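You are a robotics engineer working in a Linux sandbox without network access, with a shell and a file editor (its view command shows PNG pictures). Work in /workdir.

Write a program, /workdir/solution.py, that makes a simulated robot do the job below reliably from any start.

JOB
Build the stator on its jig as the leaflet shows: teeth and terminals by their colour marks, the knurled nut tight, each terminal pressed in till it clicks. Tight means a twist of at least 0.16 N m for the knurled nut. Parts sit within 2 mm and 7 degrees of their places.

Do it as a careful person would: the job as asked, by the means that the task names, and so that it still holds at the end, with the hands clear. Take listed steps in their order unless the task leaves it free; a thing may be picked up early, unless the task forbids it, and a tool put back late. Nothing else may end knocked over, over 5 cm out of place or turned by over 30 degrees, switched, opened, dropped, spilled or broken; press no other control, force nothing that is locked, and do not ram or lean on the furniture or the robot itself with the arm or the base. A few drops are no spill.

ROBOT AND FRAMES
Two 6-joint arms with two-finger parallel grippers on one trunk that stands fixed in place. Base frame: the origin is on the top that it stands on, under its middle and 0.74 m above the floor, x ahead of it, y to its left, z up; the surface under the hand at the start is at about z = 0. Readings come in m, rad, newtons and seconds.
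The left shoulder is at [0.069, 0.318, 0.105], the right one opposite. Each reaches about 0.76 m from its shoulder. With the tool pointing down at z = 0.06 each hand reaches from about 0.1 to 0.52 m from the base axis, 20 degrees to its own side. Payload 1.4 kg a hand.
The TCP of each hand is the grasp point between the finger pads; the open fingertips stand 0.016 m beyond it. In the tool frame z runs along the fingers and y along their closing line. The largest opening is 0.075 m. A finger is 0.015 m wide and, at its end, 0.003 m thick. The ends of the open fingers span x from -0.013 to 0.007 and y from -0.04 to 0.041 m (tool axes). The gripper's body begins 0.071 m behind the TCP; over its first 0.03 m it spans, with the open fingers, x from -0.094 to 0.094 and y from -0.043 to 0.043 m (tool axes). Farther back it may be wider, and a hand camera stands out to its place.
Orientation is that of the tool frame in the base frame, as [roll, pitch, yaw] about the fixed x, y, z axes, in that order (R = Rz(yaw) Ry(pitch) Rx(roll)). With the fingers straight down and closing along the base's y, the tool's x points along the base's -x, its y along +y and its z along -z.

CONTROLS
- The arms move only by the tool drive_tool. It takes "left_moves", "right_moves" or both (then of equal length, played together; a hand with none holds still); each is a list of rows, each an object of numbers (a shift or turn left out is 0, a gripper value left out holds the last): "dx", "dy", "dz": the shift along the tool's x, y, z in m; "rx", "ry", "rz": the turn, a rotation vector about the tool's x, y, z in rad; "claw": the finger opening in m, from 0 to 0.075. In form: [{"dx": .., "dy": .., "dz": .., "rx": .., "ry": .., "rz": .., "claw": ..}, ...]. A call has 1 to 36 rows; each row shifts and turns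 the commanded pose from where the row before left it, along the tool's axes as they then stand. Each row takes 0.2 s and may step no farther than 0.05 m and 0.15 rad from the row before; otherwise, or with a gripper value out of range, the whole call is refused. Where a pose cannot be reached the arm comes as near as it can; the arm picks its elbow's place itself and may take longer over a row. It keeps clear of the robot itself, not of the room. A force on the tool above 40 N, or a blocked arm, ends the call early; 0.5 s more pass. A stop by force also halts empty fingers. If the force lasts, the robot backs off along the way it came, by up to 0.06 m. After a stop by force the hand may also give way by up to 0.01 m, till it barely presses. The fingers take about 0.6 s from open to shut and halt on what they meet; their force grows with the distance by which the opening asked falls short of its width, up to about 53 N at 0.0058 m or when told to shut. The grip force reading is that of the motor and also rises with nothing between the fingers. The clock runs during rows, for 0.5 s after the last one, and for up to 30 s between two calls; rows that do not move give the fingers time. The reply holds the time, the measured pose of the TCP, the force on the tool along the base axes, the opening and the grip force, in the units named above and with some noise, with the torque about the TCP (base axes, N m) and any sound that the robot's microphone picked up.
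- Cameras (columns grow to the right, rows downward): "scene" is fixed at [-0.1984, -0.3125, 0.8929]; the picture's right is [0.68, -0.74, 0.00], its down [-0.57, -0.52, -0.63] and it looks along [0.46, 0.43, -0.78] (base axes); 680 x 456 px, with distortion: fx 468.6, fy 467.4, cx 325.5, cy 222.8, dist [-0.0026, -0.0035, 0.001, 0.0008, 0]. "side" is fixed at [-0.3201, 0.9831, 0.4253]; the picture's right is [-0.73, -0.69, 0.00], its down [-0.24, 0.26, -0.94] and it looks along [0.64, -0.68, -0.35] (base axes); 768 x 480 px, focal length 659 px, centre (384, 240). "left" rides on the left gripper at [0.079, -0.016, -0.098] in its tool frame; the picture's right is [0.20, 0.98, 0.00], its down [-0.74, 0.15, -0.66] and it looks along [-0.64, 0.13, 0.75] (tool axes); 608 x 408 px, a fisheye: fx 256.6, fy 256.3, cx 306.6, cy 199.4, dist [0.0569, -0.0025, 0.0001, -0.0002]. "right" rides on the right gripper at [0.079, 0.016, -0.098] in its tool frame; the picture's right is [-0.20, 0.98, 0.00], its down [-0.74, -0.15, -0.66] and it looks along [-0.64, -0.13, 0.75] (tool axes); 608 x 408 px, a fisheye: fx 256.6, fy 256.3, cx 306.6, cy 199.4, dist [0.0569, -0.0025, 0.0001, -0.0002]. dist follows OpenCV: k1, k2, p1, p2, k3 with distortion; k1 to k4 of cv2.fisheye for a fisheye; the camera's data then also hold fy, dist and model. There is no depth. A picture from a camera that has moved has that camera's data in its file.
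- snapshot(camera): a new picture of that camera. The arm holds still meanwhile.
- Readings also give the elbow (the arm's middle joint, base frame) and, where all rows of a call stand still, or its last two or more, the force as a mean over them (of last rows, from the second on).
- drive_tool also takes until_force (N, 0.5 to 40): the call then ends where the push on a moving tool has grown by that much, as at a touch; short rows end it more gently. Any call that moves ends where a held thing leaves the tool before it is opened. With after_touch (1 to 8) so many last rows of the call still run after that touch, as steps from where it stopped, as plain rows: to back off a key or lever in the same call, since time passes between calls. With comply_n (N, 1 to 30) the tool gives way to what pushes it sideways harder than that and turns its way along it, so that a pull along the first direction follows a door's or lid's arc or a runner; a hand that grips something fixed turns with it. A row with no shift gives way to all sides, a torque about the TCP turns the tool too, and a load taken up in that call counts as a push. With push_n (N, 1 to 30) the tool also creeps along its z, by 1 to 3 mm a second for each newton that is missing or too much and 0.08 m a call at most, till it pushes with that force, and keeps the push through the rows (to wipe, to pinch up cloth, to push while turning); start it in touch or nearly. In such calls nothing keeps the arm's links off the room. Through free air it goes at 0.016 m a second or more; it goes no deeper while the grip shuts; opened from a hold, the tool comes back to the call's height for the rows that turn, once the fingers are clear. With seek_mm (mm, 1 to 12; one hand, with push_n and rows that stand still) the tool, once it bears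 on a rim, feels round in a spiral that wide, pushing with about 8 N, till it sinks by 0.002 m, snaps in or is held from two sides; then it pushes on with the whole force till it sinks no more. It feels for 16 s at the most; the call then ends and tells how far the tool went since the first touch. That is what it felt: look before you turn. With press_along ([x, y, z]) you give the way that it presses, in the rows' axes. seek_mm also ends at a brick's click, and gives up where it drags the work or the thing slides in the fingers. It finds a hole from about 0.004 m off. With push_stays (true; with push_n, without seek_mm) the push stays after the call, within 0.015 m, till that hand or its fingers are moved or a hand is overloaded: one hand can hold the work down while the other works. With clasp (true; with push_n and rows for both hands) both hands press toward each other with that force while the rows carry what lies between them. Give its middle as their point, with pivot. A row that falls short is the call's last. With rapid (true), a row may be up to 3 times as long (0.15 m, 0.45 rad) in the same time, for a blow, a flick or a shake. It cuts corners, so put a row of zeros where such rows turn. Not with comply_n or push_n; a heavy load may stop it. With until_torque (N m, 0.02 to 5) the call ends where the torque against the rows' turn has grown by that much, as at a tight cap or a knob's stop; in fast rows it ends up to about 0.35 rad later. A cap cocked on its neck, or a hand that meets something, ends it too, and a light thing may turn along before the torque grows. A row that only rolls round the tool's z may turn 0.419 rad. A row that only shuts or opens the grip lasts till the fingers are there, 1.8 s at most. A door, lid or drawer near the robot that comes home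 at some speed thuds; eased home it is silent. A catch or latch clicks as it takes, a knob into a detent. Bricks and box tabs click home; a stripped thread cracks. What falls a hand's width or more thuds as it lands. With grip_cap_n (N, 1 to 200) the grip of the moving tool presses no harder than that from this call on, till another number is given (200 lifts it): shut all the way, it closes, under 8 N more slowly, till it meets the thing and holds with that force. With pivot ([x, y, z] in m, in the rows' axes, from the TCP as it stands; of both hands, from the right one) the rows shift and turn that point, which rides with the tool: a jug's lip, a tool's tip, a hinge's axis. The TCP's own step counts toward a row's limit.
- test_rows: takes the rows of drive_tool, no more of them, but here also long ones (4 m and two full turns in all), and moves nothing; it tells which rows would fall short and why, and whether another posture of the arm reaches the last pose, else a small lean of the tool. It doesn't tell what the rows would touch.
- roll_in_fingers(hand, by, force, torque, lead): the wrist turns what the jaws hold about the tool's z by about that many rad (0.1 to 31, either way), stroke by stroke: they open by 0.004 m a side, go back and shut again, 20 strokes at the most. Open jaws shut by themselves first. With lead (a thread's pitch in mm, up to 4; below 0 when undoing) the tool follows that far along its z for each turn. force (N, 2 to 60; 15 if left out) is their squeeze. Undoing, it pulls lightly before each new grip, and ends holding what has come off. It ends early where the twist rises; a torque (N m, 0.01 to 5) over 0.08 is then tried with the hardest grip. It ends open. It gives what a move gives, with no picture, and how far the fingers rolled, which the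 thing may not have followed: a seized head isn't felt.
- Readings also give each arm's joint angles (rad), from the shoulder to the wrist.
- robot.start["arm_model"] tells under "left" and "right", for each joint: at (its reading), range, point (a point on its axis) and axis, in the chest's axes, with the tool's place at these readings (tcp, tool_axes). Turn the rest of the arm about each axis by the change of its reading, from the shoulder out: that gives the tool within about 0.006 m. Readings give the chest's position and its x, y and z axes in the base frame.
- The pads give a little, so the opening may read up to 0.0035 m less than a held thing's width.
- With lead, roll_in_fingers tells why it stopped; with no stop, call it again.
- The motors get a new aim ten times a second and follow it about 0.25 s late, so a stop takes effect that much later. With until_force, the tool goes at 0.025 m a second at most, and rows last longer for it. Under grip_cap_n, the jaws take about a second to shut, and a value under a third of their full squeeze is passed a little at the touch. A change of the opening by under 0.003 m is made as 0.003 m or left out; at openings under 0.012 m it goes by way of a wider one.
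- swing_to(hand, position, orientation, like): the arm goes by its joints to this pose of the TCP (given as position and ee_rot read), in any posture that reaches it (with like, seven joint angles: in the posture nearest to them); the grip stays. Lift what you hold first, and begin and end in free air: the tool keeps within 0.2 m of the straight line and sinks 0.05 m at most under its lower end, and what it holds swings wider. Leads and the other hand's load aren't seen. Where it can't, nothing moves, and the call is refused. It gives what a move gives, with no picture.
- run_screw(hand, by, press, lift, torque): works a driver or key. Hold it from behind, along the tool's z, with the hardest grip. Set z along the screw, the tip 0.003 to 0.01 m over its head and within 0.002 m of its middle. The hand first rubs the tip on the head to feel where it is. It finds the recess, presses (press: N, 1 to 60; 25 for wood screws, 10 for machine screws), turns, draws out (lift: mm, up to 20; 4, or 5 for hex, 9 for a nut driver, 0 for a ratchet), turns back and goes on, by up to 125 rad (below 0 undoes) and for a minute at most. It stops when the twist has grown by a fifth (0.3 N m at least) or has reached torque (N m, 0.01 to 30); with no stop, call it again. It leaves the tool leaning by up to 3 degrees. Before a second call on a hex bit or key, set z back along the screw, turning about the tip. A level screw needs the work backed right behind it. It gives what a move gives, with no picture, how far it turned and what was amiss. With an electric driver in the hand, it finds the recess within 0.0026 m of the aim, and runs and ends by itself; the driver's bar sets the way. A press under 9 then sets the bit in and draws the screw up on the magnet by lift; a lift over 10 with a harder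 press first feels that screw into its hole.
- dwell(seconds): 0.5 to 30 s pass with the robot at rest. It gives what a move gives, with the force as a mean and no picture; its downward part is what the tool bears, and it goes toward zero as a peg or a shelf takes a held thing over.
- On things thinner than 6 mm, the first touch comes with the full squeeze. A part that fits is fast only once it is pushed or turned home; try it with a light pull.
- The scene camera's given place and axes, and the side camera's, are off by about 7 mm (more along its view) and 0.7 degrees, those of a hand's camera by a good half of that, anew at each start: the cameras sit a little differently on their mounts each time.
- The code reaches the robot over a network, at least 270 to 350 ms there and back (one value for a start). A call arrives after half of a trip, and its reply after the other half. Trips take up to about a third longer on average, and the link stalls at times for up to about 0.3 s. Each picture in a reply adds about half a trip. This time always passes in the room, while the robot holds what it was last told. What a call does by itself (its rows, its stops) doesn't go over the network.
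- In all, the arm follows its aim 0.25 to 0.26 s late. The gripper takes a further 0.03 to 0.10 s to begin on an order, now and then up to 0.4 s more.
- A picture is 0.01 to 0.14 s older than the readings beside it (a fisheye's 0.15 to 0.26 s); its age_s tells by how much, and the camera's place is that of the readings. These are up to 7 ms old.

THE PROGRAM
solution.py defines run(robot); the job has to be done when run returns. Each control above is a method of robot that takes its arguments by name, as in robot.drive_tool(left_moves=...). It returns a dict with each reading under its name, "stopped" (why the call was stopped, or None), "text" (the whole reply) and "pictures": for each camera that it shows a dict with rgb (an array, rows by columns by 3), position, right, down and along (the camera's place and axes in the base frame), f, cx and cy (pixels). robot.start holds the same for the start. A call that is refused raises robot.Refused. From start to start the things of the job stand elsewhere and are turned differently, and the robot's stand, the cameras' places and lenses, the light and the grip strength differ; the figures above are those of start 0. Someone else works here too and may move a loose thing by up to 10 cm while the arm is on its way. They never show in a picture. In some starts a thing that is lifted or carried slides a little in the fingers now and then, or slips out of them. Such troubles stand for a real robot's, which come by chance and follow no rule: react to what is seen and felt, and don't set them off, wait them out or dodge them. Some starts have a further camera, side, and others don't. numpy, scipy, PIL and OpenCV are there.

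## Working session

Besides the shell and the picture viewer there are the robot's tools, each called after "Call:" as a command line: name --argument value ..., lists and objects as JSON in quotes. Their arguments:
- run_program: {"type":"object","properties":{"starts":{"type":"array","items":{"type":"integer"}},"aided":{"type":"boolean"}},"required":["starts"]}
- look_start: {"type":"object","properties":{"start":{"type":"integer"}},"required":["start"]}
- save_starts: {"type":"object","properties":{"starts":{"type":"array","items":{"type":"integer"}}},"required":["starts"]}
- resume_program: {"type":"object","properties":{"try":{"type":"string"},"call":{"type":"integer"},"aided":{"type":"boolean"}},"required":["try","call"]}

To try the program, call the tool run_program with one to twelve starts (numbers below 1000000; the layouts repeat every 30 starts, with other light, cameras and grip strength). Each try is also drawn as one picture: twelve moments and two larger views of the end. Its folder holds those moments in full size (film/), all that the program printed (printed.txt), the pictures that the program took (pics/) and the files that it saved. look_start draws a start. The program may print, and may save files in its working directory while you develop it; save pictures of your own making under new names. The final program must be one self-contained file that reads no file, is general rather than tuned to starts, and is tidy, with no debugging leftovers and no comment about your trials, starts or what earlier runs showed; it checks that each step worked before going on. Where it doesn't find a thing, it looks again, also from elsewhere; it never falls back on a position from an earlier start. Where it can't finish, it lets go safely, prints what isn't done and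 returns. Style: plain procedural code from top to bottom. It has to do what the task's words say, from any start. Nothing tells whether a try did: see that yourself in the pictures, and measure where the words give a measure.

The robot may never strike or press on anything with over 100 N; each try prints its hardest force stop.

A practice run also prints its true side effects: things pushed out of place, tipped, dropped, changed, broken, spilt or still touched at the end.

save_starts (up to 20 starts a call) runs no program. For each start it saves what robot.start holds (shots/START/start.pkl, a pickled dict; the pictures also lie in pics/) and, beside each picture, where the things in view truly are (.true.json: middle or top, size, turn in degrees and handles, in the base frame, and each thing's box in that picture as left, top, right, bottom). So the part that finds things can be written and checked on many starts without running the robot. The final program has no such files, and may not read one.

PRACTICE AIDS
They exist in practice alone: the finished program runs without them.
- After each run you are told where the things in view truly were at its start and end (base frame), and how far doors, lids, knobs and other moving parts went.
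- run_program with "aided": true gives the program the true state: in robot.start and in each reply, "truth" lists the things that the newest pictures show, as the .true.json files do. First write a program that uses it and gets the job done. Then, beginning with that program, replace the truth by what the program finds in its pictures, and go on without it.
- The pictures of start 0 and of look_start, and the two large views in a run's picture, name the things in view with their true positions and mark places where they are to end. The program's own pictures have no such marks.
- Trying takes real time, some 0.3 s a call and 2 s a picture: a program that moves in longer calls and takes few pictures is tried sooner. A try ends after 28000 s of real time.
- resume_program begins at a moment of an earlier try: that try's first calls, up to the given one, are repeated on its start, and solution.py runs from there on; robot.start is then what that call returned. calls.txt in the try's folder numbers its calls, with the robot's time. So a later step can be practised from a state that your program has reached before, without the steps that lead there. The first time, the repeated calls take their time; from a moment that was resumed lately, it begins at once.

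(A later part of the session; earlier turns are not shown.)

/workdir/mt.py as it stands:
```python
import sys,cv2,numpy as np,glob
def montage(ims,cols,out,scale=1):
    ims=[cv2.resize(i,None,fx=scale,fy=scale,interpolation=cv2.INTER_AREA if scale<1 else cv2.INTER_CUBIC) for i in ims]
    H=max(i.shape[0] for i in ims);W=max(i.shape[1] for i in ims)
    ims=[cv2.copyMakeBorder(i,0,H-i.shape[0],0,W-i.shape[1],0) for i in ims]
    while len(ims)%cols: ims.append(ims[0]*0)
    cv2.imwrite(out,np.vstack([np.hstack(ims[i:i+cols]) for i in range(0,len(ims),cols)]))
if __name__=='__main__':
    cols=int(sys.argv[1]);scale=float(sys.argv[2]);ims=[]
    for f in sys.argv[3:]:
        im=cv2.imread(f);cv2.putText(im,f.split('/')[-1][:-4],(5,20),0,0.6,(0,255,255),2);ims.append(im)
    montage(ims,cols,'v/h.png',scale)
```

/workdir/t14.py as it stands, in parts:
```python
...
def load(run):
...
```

View /workdir/v/h.png

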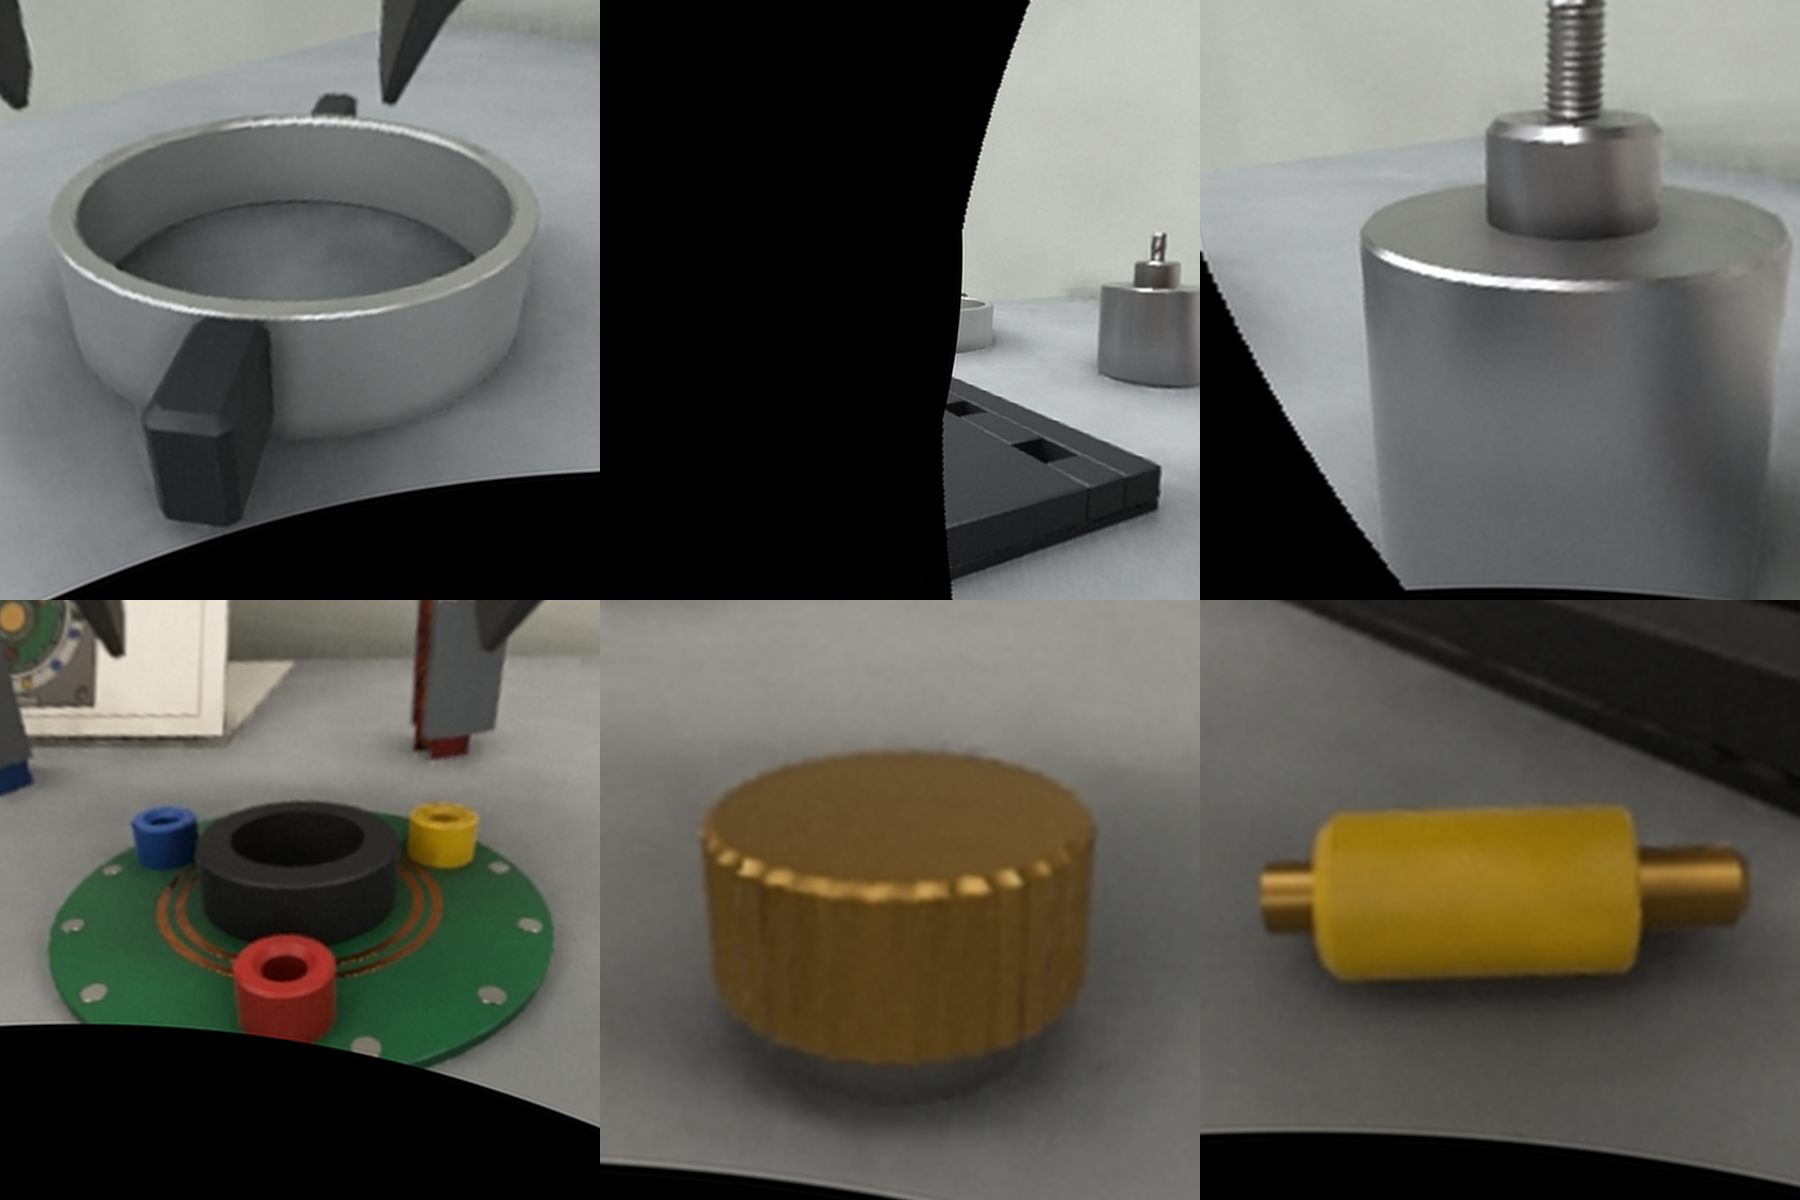

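```bash
cd /workdir && python3 mt.py 3 1 $(ls runs/008_start4/pics/0[0-2]*_{left,right}.png | sort | sed -n 3,18p | sort -t_ -k3 | head -15)
```

```text
(no output)
```

View /workdir/v/h.png

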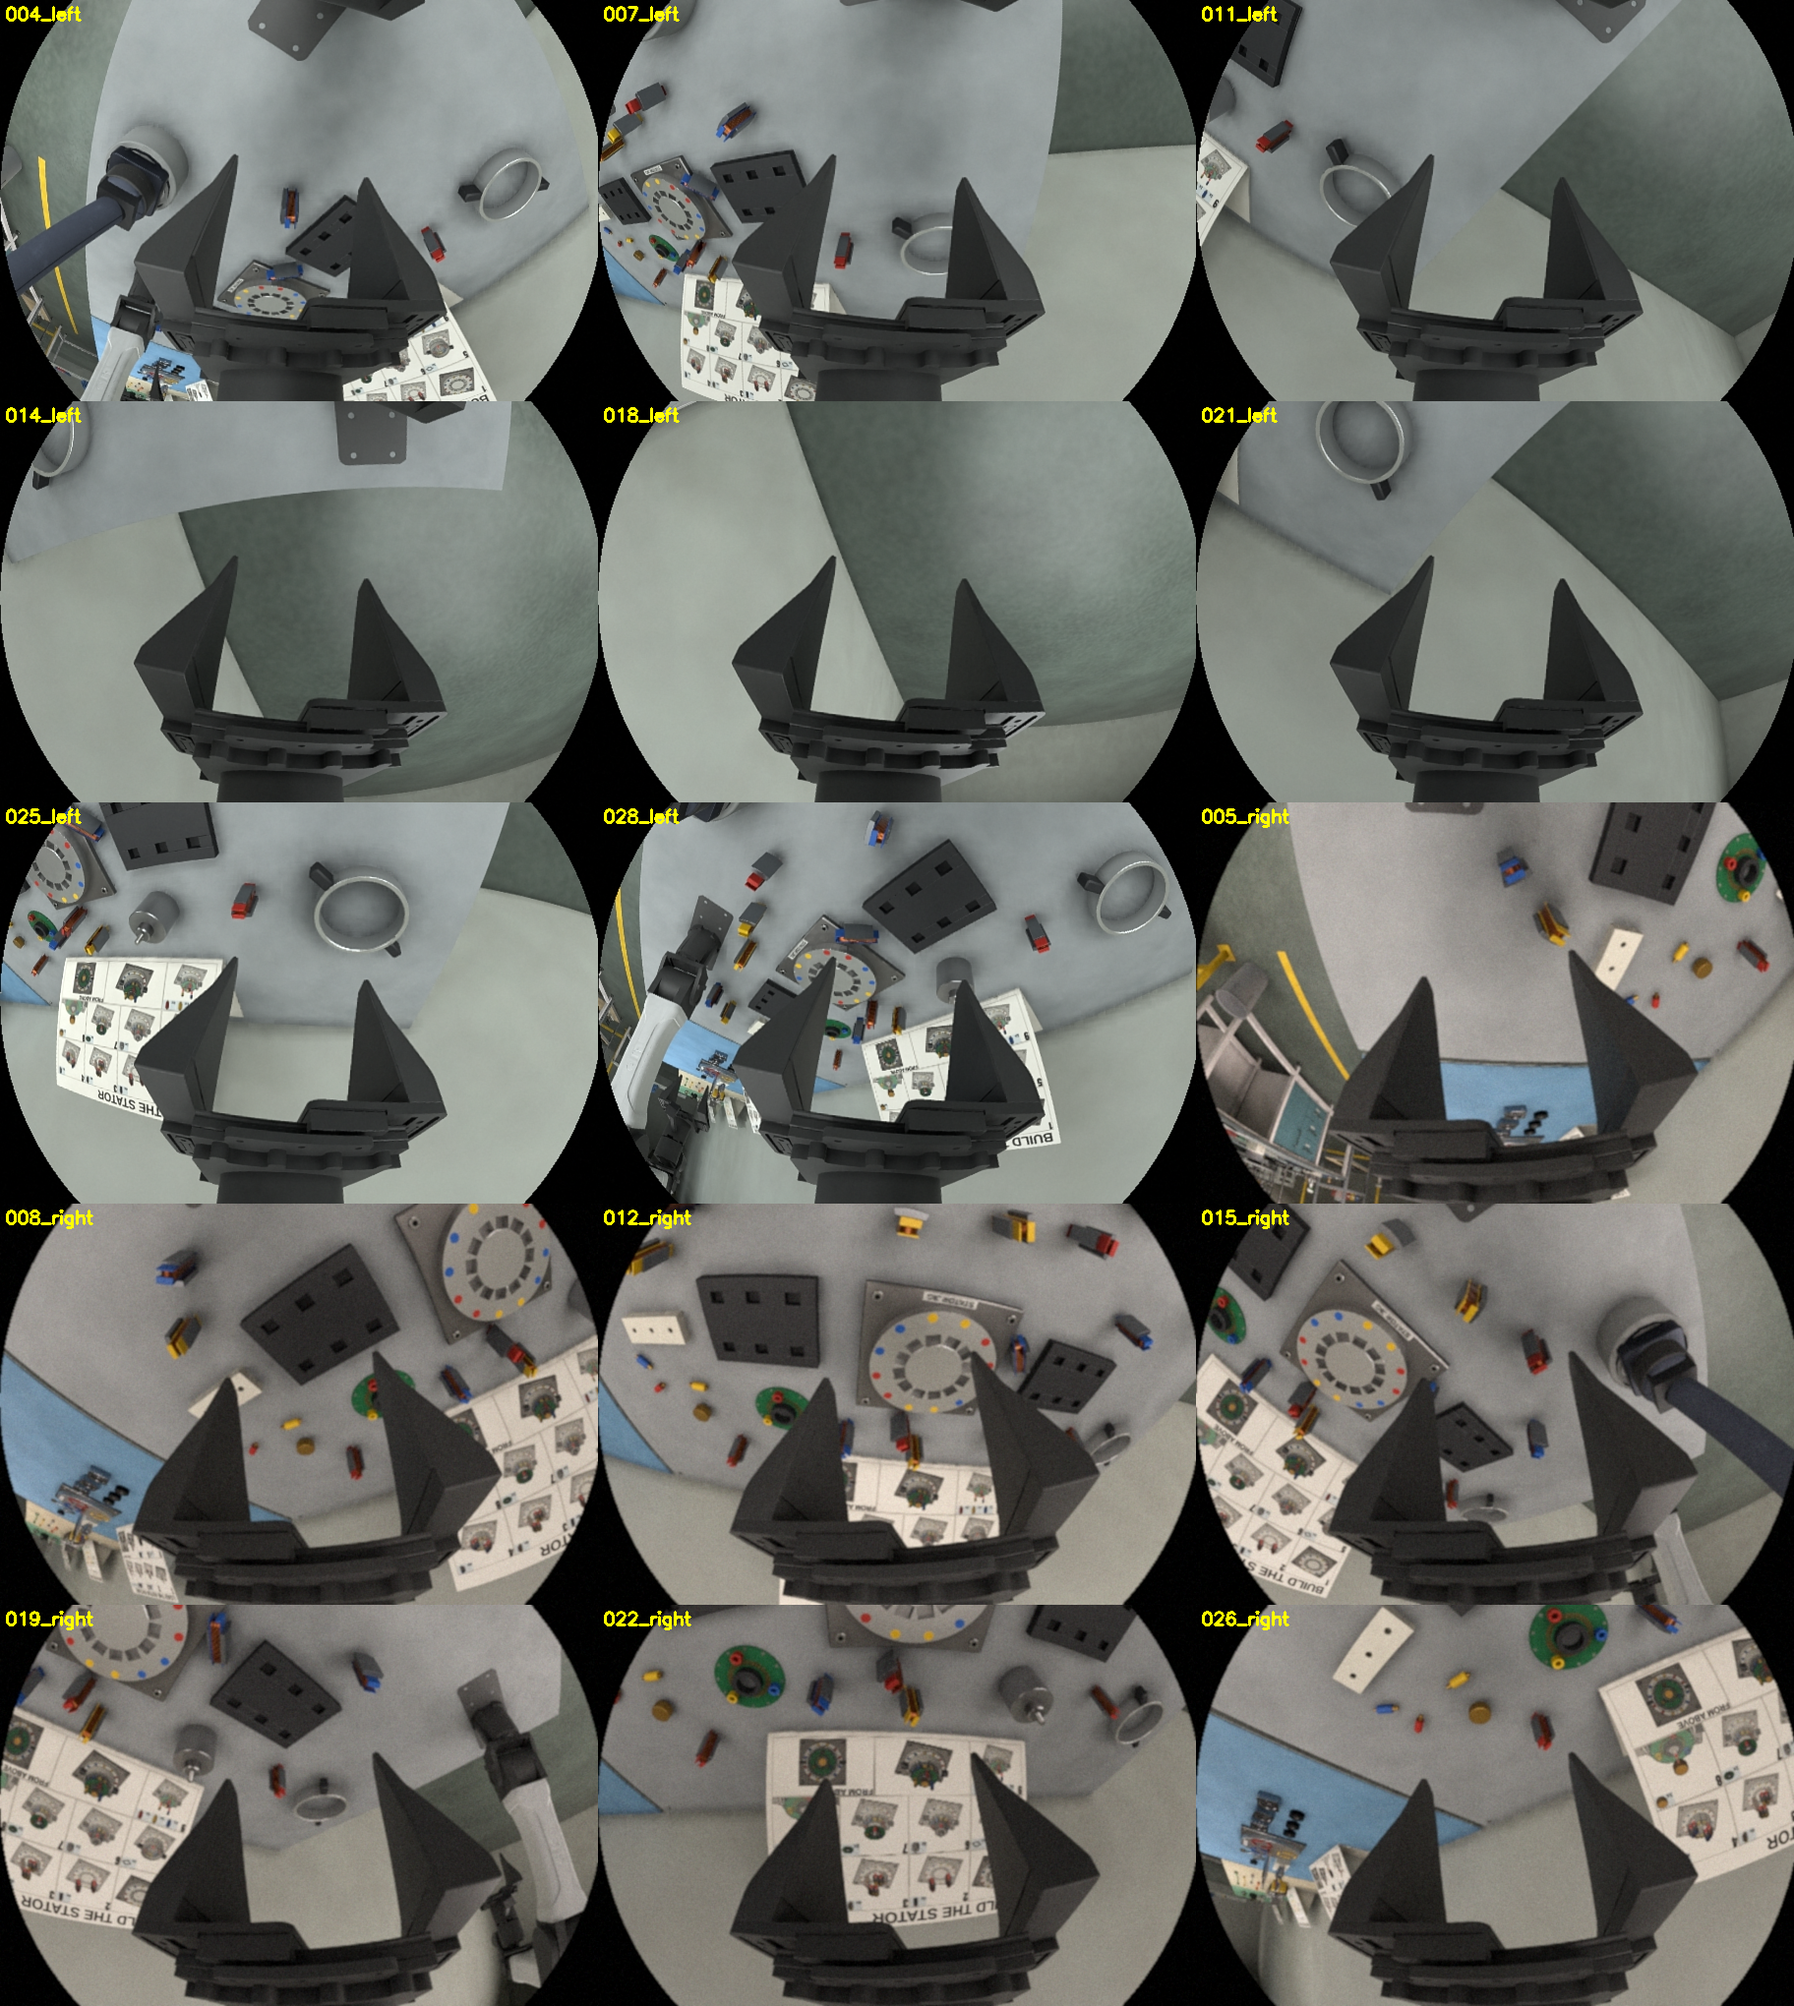

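```bash
cd /workdir && cat > src/a_geometry.py <<'EOF'
import cv2
import numpy as np
from scipy.optimize import least_squares
from scipy.spatial import ConvexHull
from scipy.spatial.transform import Rotation

inv, norm = np.linalg.inv, np.linalg.norm
MM = 0.001


# ---------------------------------------------------------------- poses (4 x 4, may be stacked)

def turn(axis, angle):
    c, s = np.cos(angle), np.sin(angle)
    T = np.zeros(np.shape(angle) + (4, 4)) + np.eye(4)
    i, j = (axis + 1) % 3, (axis + 2) % 3
    T[..., i, i], T[..., i, j], T[..., j, i], T[..., j, j] = c, -s, s, c
    return T


def rx(angle):
    return turn(0, angle)


def ry(angle):
    return turn(1, angle)


def rz(angle):
    return turn(2, angle)


def shift(x=0.0, y=0.0, z=0.0):
    p = np.stack(np.broadcast_arrays(x, y, z), -1)
    T = np.zeros(p.shape[:-1] + (4, 4)) + np.eye(4)
    T[..., :3, 3] = p
    return T


def twist(v):
    """The pose for a shift and a rotation vector."""
    T = shift(*v[:3])
    T[:3, :3] = Rotation.from_rotvec(np.array(v[3:6])).as_matrix()
    return T


def untwist(T):
    return np.concatenate([T[..., :3, 3], Rotation.from_matrix(T[..., :3, :3]).as_rotvec()], -1)


def apply(T, points):
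    return points @ np.swapaxes(T[..., :3, :3], -1, -2) + (T[..., None, :3, 3] if T.ndim > 2 else T[:3, 3])


def unit(v):
    return v / (norm(v, axis=-1, keepdims=True) + 1e-12)


def grid(*axes):
    return np.stack(np.meshgrid(*axes, indexing='ij'), -1).reshape(-1, len(axes))


def compose(A, B):
    """Every pose of A times every pose of B."""
    return (A.reshape(-1, 1, 4, 4) @ B.reshape(1, -1, 4, 4)).reshape(-1, 4, 4)


def around(count):
    return np.arange(count) * 2 * np.pi / count


DOWN = ry(np.pi)


# ---------------------------------------------------------------- the arms

SIDE = {'left': 1.0, 'right': -1.0}
LOW = np.array([-2.583, -1.536, 0.035, -1.536, 0.035, -2.059])
HIGH = np.array([3.019, 2.059, 3.054, 1.536, 3.107, 2.059])
WRIST_TO_TCP = shift(0.044, 0, 0.1662)


def foot(hand):
    return shift(0.06, 0.3 * SIDE[hand])


def links(hand, q):
    """The frames of shoulder, elbow, wrist pitch, wrist centre and tool."""
    s, q = SIDE[hand], np.moveaxis(q, -1, 0)
    shoulder = foot(hand) @ rz(-s * q[0]) @ shift(0.02, 0, 0.105) @ ry(q[1])
    elbow = shoulder @ shift(z=0.264) @ ry(q[2] - np.pi / 2)
    pitch = elbow @ shift(0.245, 0, 0.06) @ ry(q[3] - np.pi / 2)
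    wrist = pitch @ shift(z=-0.074) @ rx(s * (q[4] - np.pi / 2))
    return shoulder, elbow, pitch, wrist, wrist @ rz(s * q[5]) @ DOWN @ WRIST_TO_TCP


def forward(hand, q):
    return links(hand, q)[-1]


def inverse(hand, T):
    """The joint angles for a tool pose; NaN where it is too far."""
    s = SIDE[hand]
    wrist = inv(foot(hand) @ shift(z=0.105)) @ T @ inv(WRIST_TO_TCP)
    x, y, z = np.moveaxis(wrist[..., :3, 3], -1, 0)
    heading = np.arctan2(y, x)
    M = rz(-heading) @ wrist @ DOWN
    pitch = np.arctan2(M[..., 0, 2], M[..., 2, 2])
    r, z = np.hypot(x, y) - 0.02 + 0.074 * np.sin(pitch), z + 0.074 * np.cos(pitch)
    a, b, d = 0.264, np.hypot(0.245, 0.06), np.hypot(r, z)
    with np.errstate(invalid='ignore'):
        q2 = np.arctan2(r, z) - np.arccos((a * a + d * d - b * b) / (2 * a * d))
        q3 = np.arccos((d * d - a * a - b * b) / (2 * a * b)) + np.arctan2(0.06, 0.245)
    q5 = np.pi / 2 - s * np.arcsin(np.clip(M[..., 1, 2], -1, 1))
    q6 = s * np.arctan2(M[..., 1, 0], M[..., 1, 1])
    return np.stack([-s * heading, q2, q3, pitch + np.pi - q2 - q3, q5, q6], -1)


def slack(q):
    """How far the nearest joint is from its limit; below 0 out of reach."""
    return np.nan_to_num(np.minimum(q - LOW, HIGH - q).min(-1), nan=-1.0)


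EOF
cat > src/b_models.py <<'EOF'
# ---------------------------------------------------------------- shapes of the things (in mm)

RED, YELLOW, BLUE, COPPER, BRASS, GREEN, STEEL, DARK, METAL, BACKGROUND = range(10)
COLOUR_NAMES = ('red', 'yellow', 'blue')
TINT = np.array([[170, 42, 38], [195, 155, 35], [38, 78, 165], [115, 58, 28], [135, 95, 35],
                 [30, 100, 52], [90, 90, 90], [42, 42, 42], [125, 125, 125], [140, 140, 140]], float)


def box(x0, x1, half_y, z0, z1):
    return grid([x0, x1], [-half_y, half_y], [z0, z1])


def lathe(profile, x=0.0, y=0.0, sides=40):
    """The corners of a round body from (radius, height) pairs."""
    return np.array([[x + r * np.cos(a), y + r * np.sin(a), z] for r, z in profile for a in around(sides) + np.pi / sides])


def rod(radius, z0, z1, x=0.0, y=0.0, sides=32):
    return lathe([(radius, z0), (radius, z1)], x, y, sides)


def ring(profile, sides):
    corners = lathe(profile, sides=sides).reshape(len(profile), sides, 3)
    return [np.r_[corners[:, i - 1], corners[:, i]] for i in range(sides)]


def shape(solids, step=1.5 * MM):
    """Convex solids (corners, material) as planes, with sample points on their edges and faces."""
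    planes, edges, owner, skin = [], [], [], []
    rng = np.random.default_rng(0)
    for index, (corners, material) in enumerate(solids):
        hull = ConvexHull(np.array(corners, float) * MM)
        normals = hull.equations[:, :3]
        planes.append(np.unique(hull.equations.round(6), axis=0))
        for k, simplex in enumerate(hull.simplices):
            for j, other in enumerate(hull.neighbors[k]):
                if other > k and normals[k] @ normals[other] < 0.99999:
                    a, b = hull.points[np.delete(simplex, j)]
                    count = max(1, int(norm(b - a) / step + 0.5))
                    edges += [(a + (b - a) * (i + 0.5) / count, (b - a) / count, normals[k], normals[other]) for i in range(count)]
                    owner += [index] * count
            a, b, c = hull.points[simplex]
            count = int(norm(np.cross(b - a, c - a)) / 2 / (2.5 * step) ** 2 + rng.random())
            skin += [(*(w @ hull.points[simplex]), *normals[k], material) for w in rng.dirichlet([1, 1, 1], count)]
    most = max(map(len, planes))
    skin = np.array(skin)
    return dict(planes=np.array([np.resize(p, (most, 4)) for p in planes]), edges=np.array(edges), owner=np.array(owner),
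                material=np.array([m for _, m in solids] + [BACKGROUND]), corners=[np.array(c, float) * MM for c, _ in solids],
                skin=skin[:, :3], normals=skin[:, 3:6], paint=skin[:, 6].astype(int), patch=(2.5 * step) ** 2)


def first_hit(model, eye, rays):
    """Which solid each ray meets first (-1: none), and after how many ray lengths."""
    planes = model['planes']
    slope = (rays @ planes[..., :3].reshape(-1, 3).T).reshape(len(rays), *planes.shape[:2])
    t = -(planes[..., 3] + planes[..., :3] @ eye) / np.where(np.abs(slope) < 1e-12, 1e-12, slope)
    enter, leave = np.where(slope < 0, t, 0).max(2), np.where(slope >= 0, t, np.inf).min(2)
    enter = np.where(enter < leave, enter, np.inf)
    return np.where(np.isfinite(enter.min(1)), enter.argmin(1), -1), enter.min(1)


EOF
cat > dev/parts.py <<'EOF'
DIM=dict(
 tooth=dict(r0=30.33,r1=32.61,r2=45.45,r3=51.74,fl=2.0,hi=7.1,ho=7.2,hs=7.3,hb=12.75,hb2=11.6,z0=8.6,z1=48.2,H=60.5,capl=5.7,capt=1.8,cw=5.7,cz0=1.3,cz1=56),
 sleeve=dict(ri=52.3,ro=59,H=30,hx=86,hy=6,h0=2,h1=28,ch=0.8),
 mandrel=dict(r=29.5,h=55,rb=10,hb=68,rs=3.6,H=83,ch=1.0),
 board=dict(r=47,t=2,rh=16,ri=10.3,H=15,rs=6,hs=10,R=34,z0=0.1),
 nut=dict(r=15,z0=4,H=20,rc=12,ch=1.0),
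 terminal=dict(r=6,z0=7,z1=27,H=30,rp=2.5,rs=2.2,ch=1.0),
 finger=dict(xa=7,xb=-4,za=16,t=3,xc=-31,zc=-14,xd=7,td=11.5,xe=7),
)
def solids_of(kind,d,colour=RED):
    globals().update(d)
    if kind=='tooth':
        back=[(np.sqrt(r3**2-y*y),y,z) for y in np.linspace(-hb,hb,7) for z in (z0,z1)]
        coil=[(x,s*(cw-4+4*np.cos(a)),z+e*4*(np.sin(a)-1)) for x in (r1+fl,r2-fl) for s in (1,-1) for z,e in ((cz1,1),(cz0,-1)) for a in (0,.5,1,1.57)]
        S=[(box(r0,r1,hs,z0,z1),STEEL),(np.r_[back,grid([r2],[-hb2,hb2],[z0,z1])],STEEL),(box(r1,r1+fl,hi,0,H),colour),(box(r2-fl,r2,ho,0,H),colour),(box(r2-capl,r2-fl,ho,H-capt,H),colour),(np.array(coil),COPPER)]
        return [(c-[39,0,0],m) for c,m in S]
    if kind=='sleeve':
        return [(c,METAL) for c in ring([(ri,0),(ro,0),(ro,H-ch),(ro-ch,H),(ri,H)],48)]+[(np.r_[box(s*(ro-1),s*(hx-2),hy,h0+2,h1-2),box(s*(ro-1),s*(hx-2),hy-2,h0,h1),box(s*(ro-1),s*hx,hy-2,h0+2,h1-2)],DARK) for s in (1,-1)]
    if kind=='mandrel':
        return [(lathe([(r,0),(r,h-ch),(r-ch,h)]),METAL),(lathe([(rb,h),(rb,hb-ch),(rb-ch,hb)],sides=24),METAL),(rod(rs,hb,H,sides=12),METAL)]
    if kind=='board':
        return [(rod(r,z0,t,sides=48),GREEN)]+[(c,DARK) for c in ring([(ri,t),(rh,t),(rh,H),(ri,H)],20)]+[(rod(rs,t,hs,R*np.cos(a),R*np.sin(a),20),c) for c,a in ((RED,np.pi),(BLUE,np.pi/3),(YELLOW,-np.pi/3))]
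    if kind=='nut':
        return [(lathe([(r-ch,z0),(r,z0+ch),(r,H-ch),(r-ch,H)],sides=32),BRASS),(rod(rc,0,z0),METAL)]
    if kind=='terminal':
        return [(lathe([(r-ch,z0),(r,z0+ch),(r,z1-ch),(r-ch,z1)],sides=20),colour),(rod(rp,0,z0,sides=12),BRASS),(rod(rs,z1,H,sides=12),BRASS)]
    if kind=='finger':
        return [(np.array([(xa,0,za),(xa,t,za),(xb,0,za),(xb,t,za),(xc,0,zc),(xe,0,zc),(xd,td,zc),(xc,t,zc)])*[1,s,1]+[0,s*37.5,0],DARK) for s in (1,-1)]
EOF
cat > src/c_vision.py <<'EOF'
# ---------------------------------------------------------------- pictures

LENS = {}
ERROR = {hand: np.zeros(17) for hand in SIDE}    # joint offsets, camera mount, shift and lean of the arm's foot
WHITE = {hand: np.ones(3, np.float32) for hand in SIDE}


def project(X):
    r = np.hypot(X[..., 0], X[..., 1]) + 1e-12
    angle = np.arctan2(r, X[..., 2])
    k, a2 = LENS['dist'], angle * angle
    scale = angle * (1 + a2 * (k[0] + a2 * (k[1] + a2 * (k[2] + a2 * k[3])))) / r
    return np.stack([LENS['f'] * X[..., 0] * scale + LENS['cx'], LENS['fy'] * X[..., 1] * scale + LENS['cy']], -1)


def unproject(uv):
    x, y = (uv[..., 0] - LENS['cx']) / LENS['f'], (uv[..., 1] - LENS['cy']) / LENS['fy']
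    k, bent = LENS['dist'], np.hypot(x, y) + 1e-12
    angle = bent
    for _ in range(8):
        a2 = angle * angle
        angle = bent / (1 + a2 * (k[0] + a2 * (k[1] + a2 * (k[2] + a2 * k[3]))))
    return np.stack([x / bent * np.sin(angle), y / bent * np.sin(angle), np.cos(angle)], -1)


def mount(hand, error=None):
    """The hand camera in the tool frame."""
    s = SIDE[hand]
    T = shift(0.0787, -0.0162 * s, -0.0979)
    axes = np.array([[0.2027 * s, 0.9792, 0], [-0.739, 0.153 * s, -0.656], [-0.6425, 0.133 * s, 0.7545]])
    T[:3, :3] = Rotation.from_matrix(axes.T).as_matrix()
    return T @ twist((ERROR[hand] if error is None else error)[6:12])


def foot_error(hand, error):
    return foot(hand) @ twist([*error[12:17], 0]) @ inv(foot(hand))


def tool_pose(hand, q, error=None):
    """Where the tool truly is at these joint readings."""
    error = ERROR[hand] if error is None else error
    return foot_error(hand, error) @ forward(hand, q + error[:6])


def joints_for(hand, T):
    """The joint readings at which the tool truly has this pose."""
    return inverse(hand, inv(foot_error(hand, ERROR[hand])) @ T) - ERROR[hand][:6]


def pixels(view, points):
    return project(apply(inv(view['camera']), points))


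def sample(image, uv, how=cv2.INTER_LINEAR):
    flat = np.resize(uv.reshape(-1, 2).astype(np.float32), (uv.size // 2048 + 1, 1024, 2))
    values = cv2.remap(image, flat, None, how, borderMode=cv2.BORDER_CONSTANT)
    return values.reshape(-1, *image.shape[2:])[:uv.size // 2].reshape(uv.shape[:-1] + image.shape[2:])


# ---------------------------------------------------------------- fitting a shape to the edges in pictures

def edge_channels():
    """For each pair of materials, the colour direction in which their border shows; zero where only brightness tells."""
    chroma = TINT - TINT.mean(1, keepdims=True)
    W = chroma[:, None] - chroma[None]
    off_copper = unit(np.cross([1, 1, 1], TINT[COPPER]))
    for a in (RED, YELLOW):
        for b in (COPPER, BRASS):
            W[a, b] = off_copper * np.sign(off_copper @ W[a, b])
            W[b, a] = -W[a, b]
    W[YELLOW, BRASS], W[BRASS, YELLOW] = TINT[YELLOW] - TINT[BRASS], TINT[BRASS] - TINT[YELLOW]
    W[DARK, METAL], W[DARK, BACKGROUND], W[METAL, DARK] = -1, -1, 1
    return unit(W)


CHANNEL = edge_channels()
PIXEL_STEP = 0.25


def outline(model, eye):
    """The visible borders of a shape: points, outward directions, lengths and the materials on both sides."""
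    points, along, left, right = model['edges'].transpose(1, 0, 2)
    rays = points - eye
    rim = ((rays * left).sum(1) < 0) != ((rays * right).sum(1) < 0)
    points, along, rays = points[rim], along[rim], rays[rim]
    out = np.cross(along, unit(rays))
    length = norm(out, axis=1)
    out = unit(out) * np.sign((out * (left + right)[rim]).sum(1))[:, None]
    nudge = out * norm(rays, axis=1)[:, None]
    inside, outside = first_hit(model, eye, rays - 0.0002 * nudge)[0], first_hit(model, eye, rays + 0.0016 * nudge)[0]
    inner, outer = model['material'][inside], model['material'][outside]
    keep = (inside == model['owner'][rim]) & (inner != outer)
    return points[keep], out[keep], length[keep], inner[keep], outer[keep]


def edge_profiles(model, pose, view, spread, pivot, others):
    """Edge strength across each visible border, and how the border moves with a change of pose about the pivot."""
    to_camera = inv(view['camera']) @ pose
    points, out, length, inner, outer = outline(model, inv(to_camera)[:3, 3])
    X = apply(to_camera, points)
    uv = project(X)
    seen = sample(view['open'], uv) > 0.99
    for other, place in others:
        T = inv(place) @ view['camera']
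        seen[seen] = first_hit(other, T[:3, 3], (X[seen] + 0.5 * MM * out[seen] @ to_camera[:3, :3].T) @ T[:3, :3].T)[1] > 0.995
    if seen.sum() < 8:
        return None
    X, uv, out, length = X[seen], uv[seen], out[seen] @ to_camera[:3, :3].T, length[seen]
    across = unit(project(X + 1e-4 * out) - uv)
    pull = np.stack([((project(X + 1e-5 * e) - uv) * across).sum(1) / 1e-5 for e in np.eye(3)], 1)
    frame = inv(view['camera']) @ pivot
    pull, arm = pull @ frame[:3, :3], (X - frame[:3, 3]) @ frame[:3, :3]
    J = np.c_[pull, np.cross(arm, pull)]
    reach = np.ceil(np.clip(2.5 * norm(J * spread, axis=1).max(), 3, 40))
    offsets = np.arange(-reach - 1, reach + 1.01, PIXEL_STEP)
    colour = sample(view['image'], uv[:, None] + offsets[:, None] * across[:, None], cv2.INTER_CUBIC)
    change, channel = colour[:, :-8] - colour[:, 8:], CHANNEL[inner[seen], outer[seen]]
    strength = np.where(channel.any(1)[:, None], np.maximum(np.einsum('nsk,nk->ns', change, channel), 0), np.abs(change.mean(2)))
    weight = np.minimum(length * LENS['f'] / norm(X, axis=1), 4.0)
    return dict(J=J, strength=strength, offsets=offsets[4:-4], weight=weight, uv=uv, across=across)


def coarse_step(profiles, spread, room):
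    """The change of pose that lays the borders on the strongest edges, by a narrowing random search."""
    rng = np.random.default_rng(0)
    best, size = np.zeros((1, 6)), 1.2
    for blur in (1.5, 1.0, 0.6, 0.4):
        tries = np.r_[best, best[rng.integers(len(best), size=500)] + size * rng.standard_normal((500, 6))]
        score = -0.004 * ((tries + room) ** 2).sum(1) * sum(p['weight'].sum() for p in profiles)
        for p in profiles:
            soft = cv2.GaussianBlur(np.tanh(p['strength'] / 25).astype(np.float32), (25, 1), blur / PIXEL_STEP)
            every = slice(None, None, 1 + len(soft) * len(profiles) // 500)
            index = np.clip(((tries * spread) @ p['J'][every].T - p['offsets'][0]) / PIXEL_STEP + 0.5, 0, soft.shape[1] - 1)
            score += soft[every][np.arange(index.shape[1]), index.astype(int)] @ p['weight'][every] * every.step
        best, size = tries[np.argsort(-score)[:12]], size * 0.4
    return best[0] * spread


def nearest_edges(p, width):
    """For each border point, the offset of the best edge near it and the trust in that edge."""
    strength, rows = p['strength'], np.arange(len(p['J']))
    peak = (strength[:, 1:-1] >= strength[:, :-2]) & (strength[:, 1:-1] > strength[:, 2:])
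    i = (strength[:, 1:-1] * peak * np.exp(-0.5 * (p['offsets'][1:-1] / width) ** 2)).argmax(1) + 1
    a, b, c = strength[rows, i - 1], strength[rows, i], strength[rows, i + 1]
    offset = p['offsets'][i] + PIXEL_STEP * np.clip(0.5 * (a - c) / np.minimum(a - 2 * b + c, -1e-6), -1, 1)
    return offset, np.clip((b * peak[rows, i - 1] - 4) / 16, 0, 1) / (1 + (offset / (0.6 * width)) ** 2)


def fit(model, pose, views, spread, pivot=None, others=(), search=2):
    """Fit a pose to the pictures. spread: how unsure it is along and about the pivot's axes.
    Gives the pose and the share of its borders that lie on an edge."""
    pivot = shift(*apply(pose, model['skin']).mean(0)) if pivot is None else pivot
    spread, total, support = np.array(spread, float) + 1e-7, np.zeros(6), 0.0
    for width in [0] * search + [1.2, 0.8]:
        now = twist(total)
        place = pivot @ now @ inv(pivot) @ pose
        unsure = spread * (0.4 if total.any() else 1.0) if width == 0 else 0 * spread
        profiles = [p for p in (edge_profiles(model, place, v, unsure, pivot @ shift(*total[:3]), others) for v in views) if p]
        if not profiles:
            return pose, 0.0
        if width == 0:
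            total = total + coarse_step(profiles, unsure, total / spread)
            continue
        step = np.zeros(6)
        found = [nearest_edges(p, width) for p in profiles]
        for _ in range(3):
            H, g = np.diag(1 / spread ** 2), -total / spread ** 2
            for p, (offset, trust) in zip(profiles, found):
                w = trust * p['weight'] / (1 + ((offset - p['J'] @ step) / width) ** 2)
                A = np.c_[p['J'], p['across']]
                N, b = A.T @ (A * w[:, None]), A.T @ (w * offset)
                slip = inv(N[6:, 6:] + np.eye(2) * (1e9 if len(profiles) == 1 else 1.0))
                H, g = H + N[:6, :6] - N[:6, 6:] @ slip @ N[6:, :6], g + b[:6] - N[:6, 6:] @ slip @ b[6:]
            step = np.linalg.solve(H, g)
        total = total + step
        support = sum(t @ p['weight'] for p, (_, t) in zip(profiles, found)) / sum(p['weight'].sum() for p in profiles)
    return pivot @ twist(total) @ inv(pivot) @ pose, support


EOF
cat > dev/tools.py <<'EOF'
import pickle,glob,sys,os,json,time
sys.path.insert(0,'/workdir')
from mt import montage
np.set_printoptions(precision=4, suppress=True, linewidth=200)
LENS.update(f=256.6,fy=256.3,cx=306.6,cy=199.4,dist=[0.0569,-0.0025,0.0001,-0.0002])
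def cam_pose(p):
    T=shift(*p['position']); T[:3,:3]=Rotation.from_matrix(np.array([p['right'],p['down'],p['along']]).T).as_matrix(); return T
def drawfit(view,items,size=300,pad=8,dots=True):
    U=[]
    for model,pose in items:
        P=outline(model,(inv(pose)@view['camera'])[:3,3])[0]; U.append(pixels(view,apply(pose,P)))
    u=np.concatenate(U); c=(u.min(0)+u.max(0))/2; half=(u.max(0)-u.min(0)).max()/2+pad; s=size/(2*half)
    A=np.array([[s,0,size/2-s*c[0]],[0,s,size/2-s*c[1]]])
    im=cv2.warpAffine(np.clip(view['image'][...,::-1],0,255).astype(np.uint8),A,(size,size),flags=cv2.INTER_CUBIC)
    if dots:
      for p in u@A[:,:2].T+A[:,2]: cv2.circle(im,tuple(np.round(p*16).astype(int)),10,(0,255,0),-1,cv2.LINE_AA,4)
    return im
def fitdims(kind,cases,its=6,free=None,prior=1.0):
    """cases: dict(pose,views,spread,colour,others)"""
    from scipy.spatial import cKDTree
    d=dict(DIM[kind]); keys=free or list(d); d0=np.array([d[k] for k in keys],float)
    for it in range(its):
        Ms={c:shape(solids_of(kind,d,c)) for c in set(k.get('colour',0) for k in cases)}
        M=list(Ms.values())[0]; E=M['edges']; P=E[:,0]
        base=solids_of(kind,d); dP=np.zeros((len(keys),len(P),3))
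        idx=[]
        for i,(c,_) in enumerate(base):
            c=np.array(c,float)*MM; rows=np.nonzero(M['owner']==i)[0]; t=unit(E[rows,1]); v=c[None]-P[rows,None]
            al=(v*t[:,None]).sum(2); off=norm(v-al[...,None]*t[:,None],axis=2)>1e-7
            a=np.where(off|(al>0),-9,al).argmax(1); b=np.where(off|(al<0),9,al).argmin(1); r_=np.arange(len(rows))
            idx.append((rows,a,b,-al[r_,a]/(al[r_,b]-al[r_,a])))
        for j,k in enumerate(keys):
            for (rows,a,b,w),(c0,_),(c1,_) in zip(idx,base,solids_of(kind,dict(d,**{k:d[k]+0.01}))):
                dc=(np.array(c1,float)-c0)*MM/0.01; dP[j,rows]=dc[a]*(1-w[:,None])+dc[b]*w[:,None]
        tree=cKDTree(P); n=len(keys); H=np.eye(n)*prior; g=prior*(d0-[d[k] for k in keys]); ss=sw=0; sup=[]
        for c in cases:
            Mc=Ms[c.get('colour',0)]; c.setdefault('pose0',c['pose'])
            c['pose'],s=fit(Mc,c['pose0'] if it<2 else c['pose'],c['views'],c['spread'],pivot=c.get('pivot'),others=c.get('others',()),search=2 if it<2 else 0); sup.append(s); c['model']=Mc; c['sup']=s
            piv=c.get('pivot',shift(*apply(c['pose'],Mc['skin']).mean(0))); V=[(v,edge_profiles(Mc,c['pose'],v,np.zeros(6),piv,c.get('others',()))) for v in c['views']]; V=[(v,p) for v,p in V if p]
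            nv=n+6+2*len(V); Hc=np.diag(np.r_[np.zeros(n),1/(np.array(c['spread'])+1e-7)**2,np.full(2*len(V),1e9 if len(V)==1 else 1.)]); gc=np.zeros(nv)
            gc[n:n+6]=-untwist(inv(piv)@c['pose']@inv(c['pose0'])@piv)/(np.array(c['spread'])+1e-7)**2*c.get('anchor',0)
            for a,(v,p) in enumerate(V):
                Pv=outline(Mc,(inv(c['pose'])@v['camera'])[:3,3])[0]; uv=pixels(v,apply(c['pose'],Pv)); i=tree.query(Pv[cKDTree(uv).query(p['uv'])[1]])[1]
                off,tr=nearest_edges(p,1.5 if it<2 else 0.8); w=tr*p['weight']; A=np.zeros((len(i),nv))
                for j in range(n): A[:,j]=((pixels(v,apply(c['pose'],P[i]+dP[j,i]*0.01))-p['uv'])*p['across']).sum(1)/0.01
                A[:,n:n+6]=p['J']; A[:,n+6+2*a:n+8+2*a]=p['across']; Hc+=A.T@(A*w[:,None]); gc+=A.T@(w*off); ss+=(w*off**2).sum(); sw+=w.sum()
            K=Hc[:n,n:]@inv(Hc[n:,n:]); H+=Hc[:n,:n]-K@Hc[n:,:n]; g+=gc[:n]-K@gc[n:]
        for k,x in zip(keys,np.linalg.solve(H,g)): d[k]=round(float(d[k]+x),2)
    print(kind,len(cases),'rms',round(np.sqrt(ss/sw),3),'sup',np.round([np.min(sup),np.median(sup)],2),d); print('   sd',dict(zip(keys,np.sqrt(np.diag(inv(H))).round(2).tolist())))
    return d
EOF
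cat > dev/lib.py <<'EOF'
import glob as _g
for _f in sorted(_g.glob('/workdir/src/[a-z]_*.py'))+['/workdir/dev/parts.py','/workdir/dev/tools.py']: exec(compile(open(_f).read(),_f,'exec'))
EOF
cat > t17.py <<'EOF'
exec(open('dev/lib.py').read())
cases=[]
for s in range(30):
    d=pickle.load(open(f'shots/{s}/start.pkl','rb'))
    for h in SIDE:
        p=d['pictures'][h]; op=np.ones((408,608),np.float32)
        c=mount(h); lim=project(apply(inv(c),np.array([[0.007,0.0375,-0.008],[0.007,-0.0375,-0.008]])))
        yy,xx=np.mgrid[:408,:608]; op[yy>lim[0,1]+(xx-lim[0,0])*(lim[1,1]-lim[0,1])/(lim[1,0]-lim[0,0])]=0
        v=dict(camera=c,image=p['rgb'].astype(np.float32),open=op)
        cases.append(dict(pose=np.eye(4),views=[v],spread=[.003,.003,.005,.005,.005,.005],pivot=c,anchor=1,h=h,w=d[h+'_grip_width']))
print(set(c['w'] for c in cases))
t=time.time()
d=fitdims('finger',cases,free=['xa','xb','za','t','xc','xd','td'],prior=0.3); print(time.time()-t)
X=np.array([untwist(inv(c['pivot'])@c['pose']@c['pivot']) for c in cases])*1e3; print(X.mean(0),X.std(0))
montage([drawfit(c['views'][0],[(c['model'],c['pose'])],600) [60:420] for c in cases[:9]],3,'v/h.png')
EOF
python3 t17.py
```

```text
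{0.0749, 0.075, 0.0751, 0.0752}
finger 60 rms 0.17 sup [0.39 0.91] {'xa': 6.51, 'xb': -4.2, 'za': 15.5, 't': 2.77, 'xc': -31.46, 'zc': -14, 'xd': 6.82, 'td': 7.77, 'xe': 7}
   sd {'xa': 0.44, 'xb': 0.47, 'za': 0.42, 't': 0.04, 'xc': 1.25, 'xd': 0.46, 'td': 0.16}
1798163055.7102177
[-0.4199  0.1819 -0.201   1.2403 -0.9245  1.0338] [1.7542 2.0497 4.9336 1.7805 1.9156 6.4537]
```

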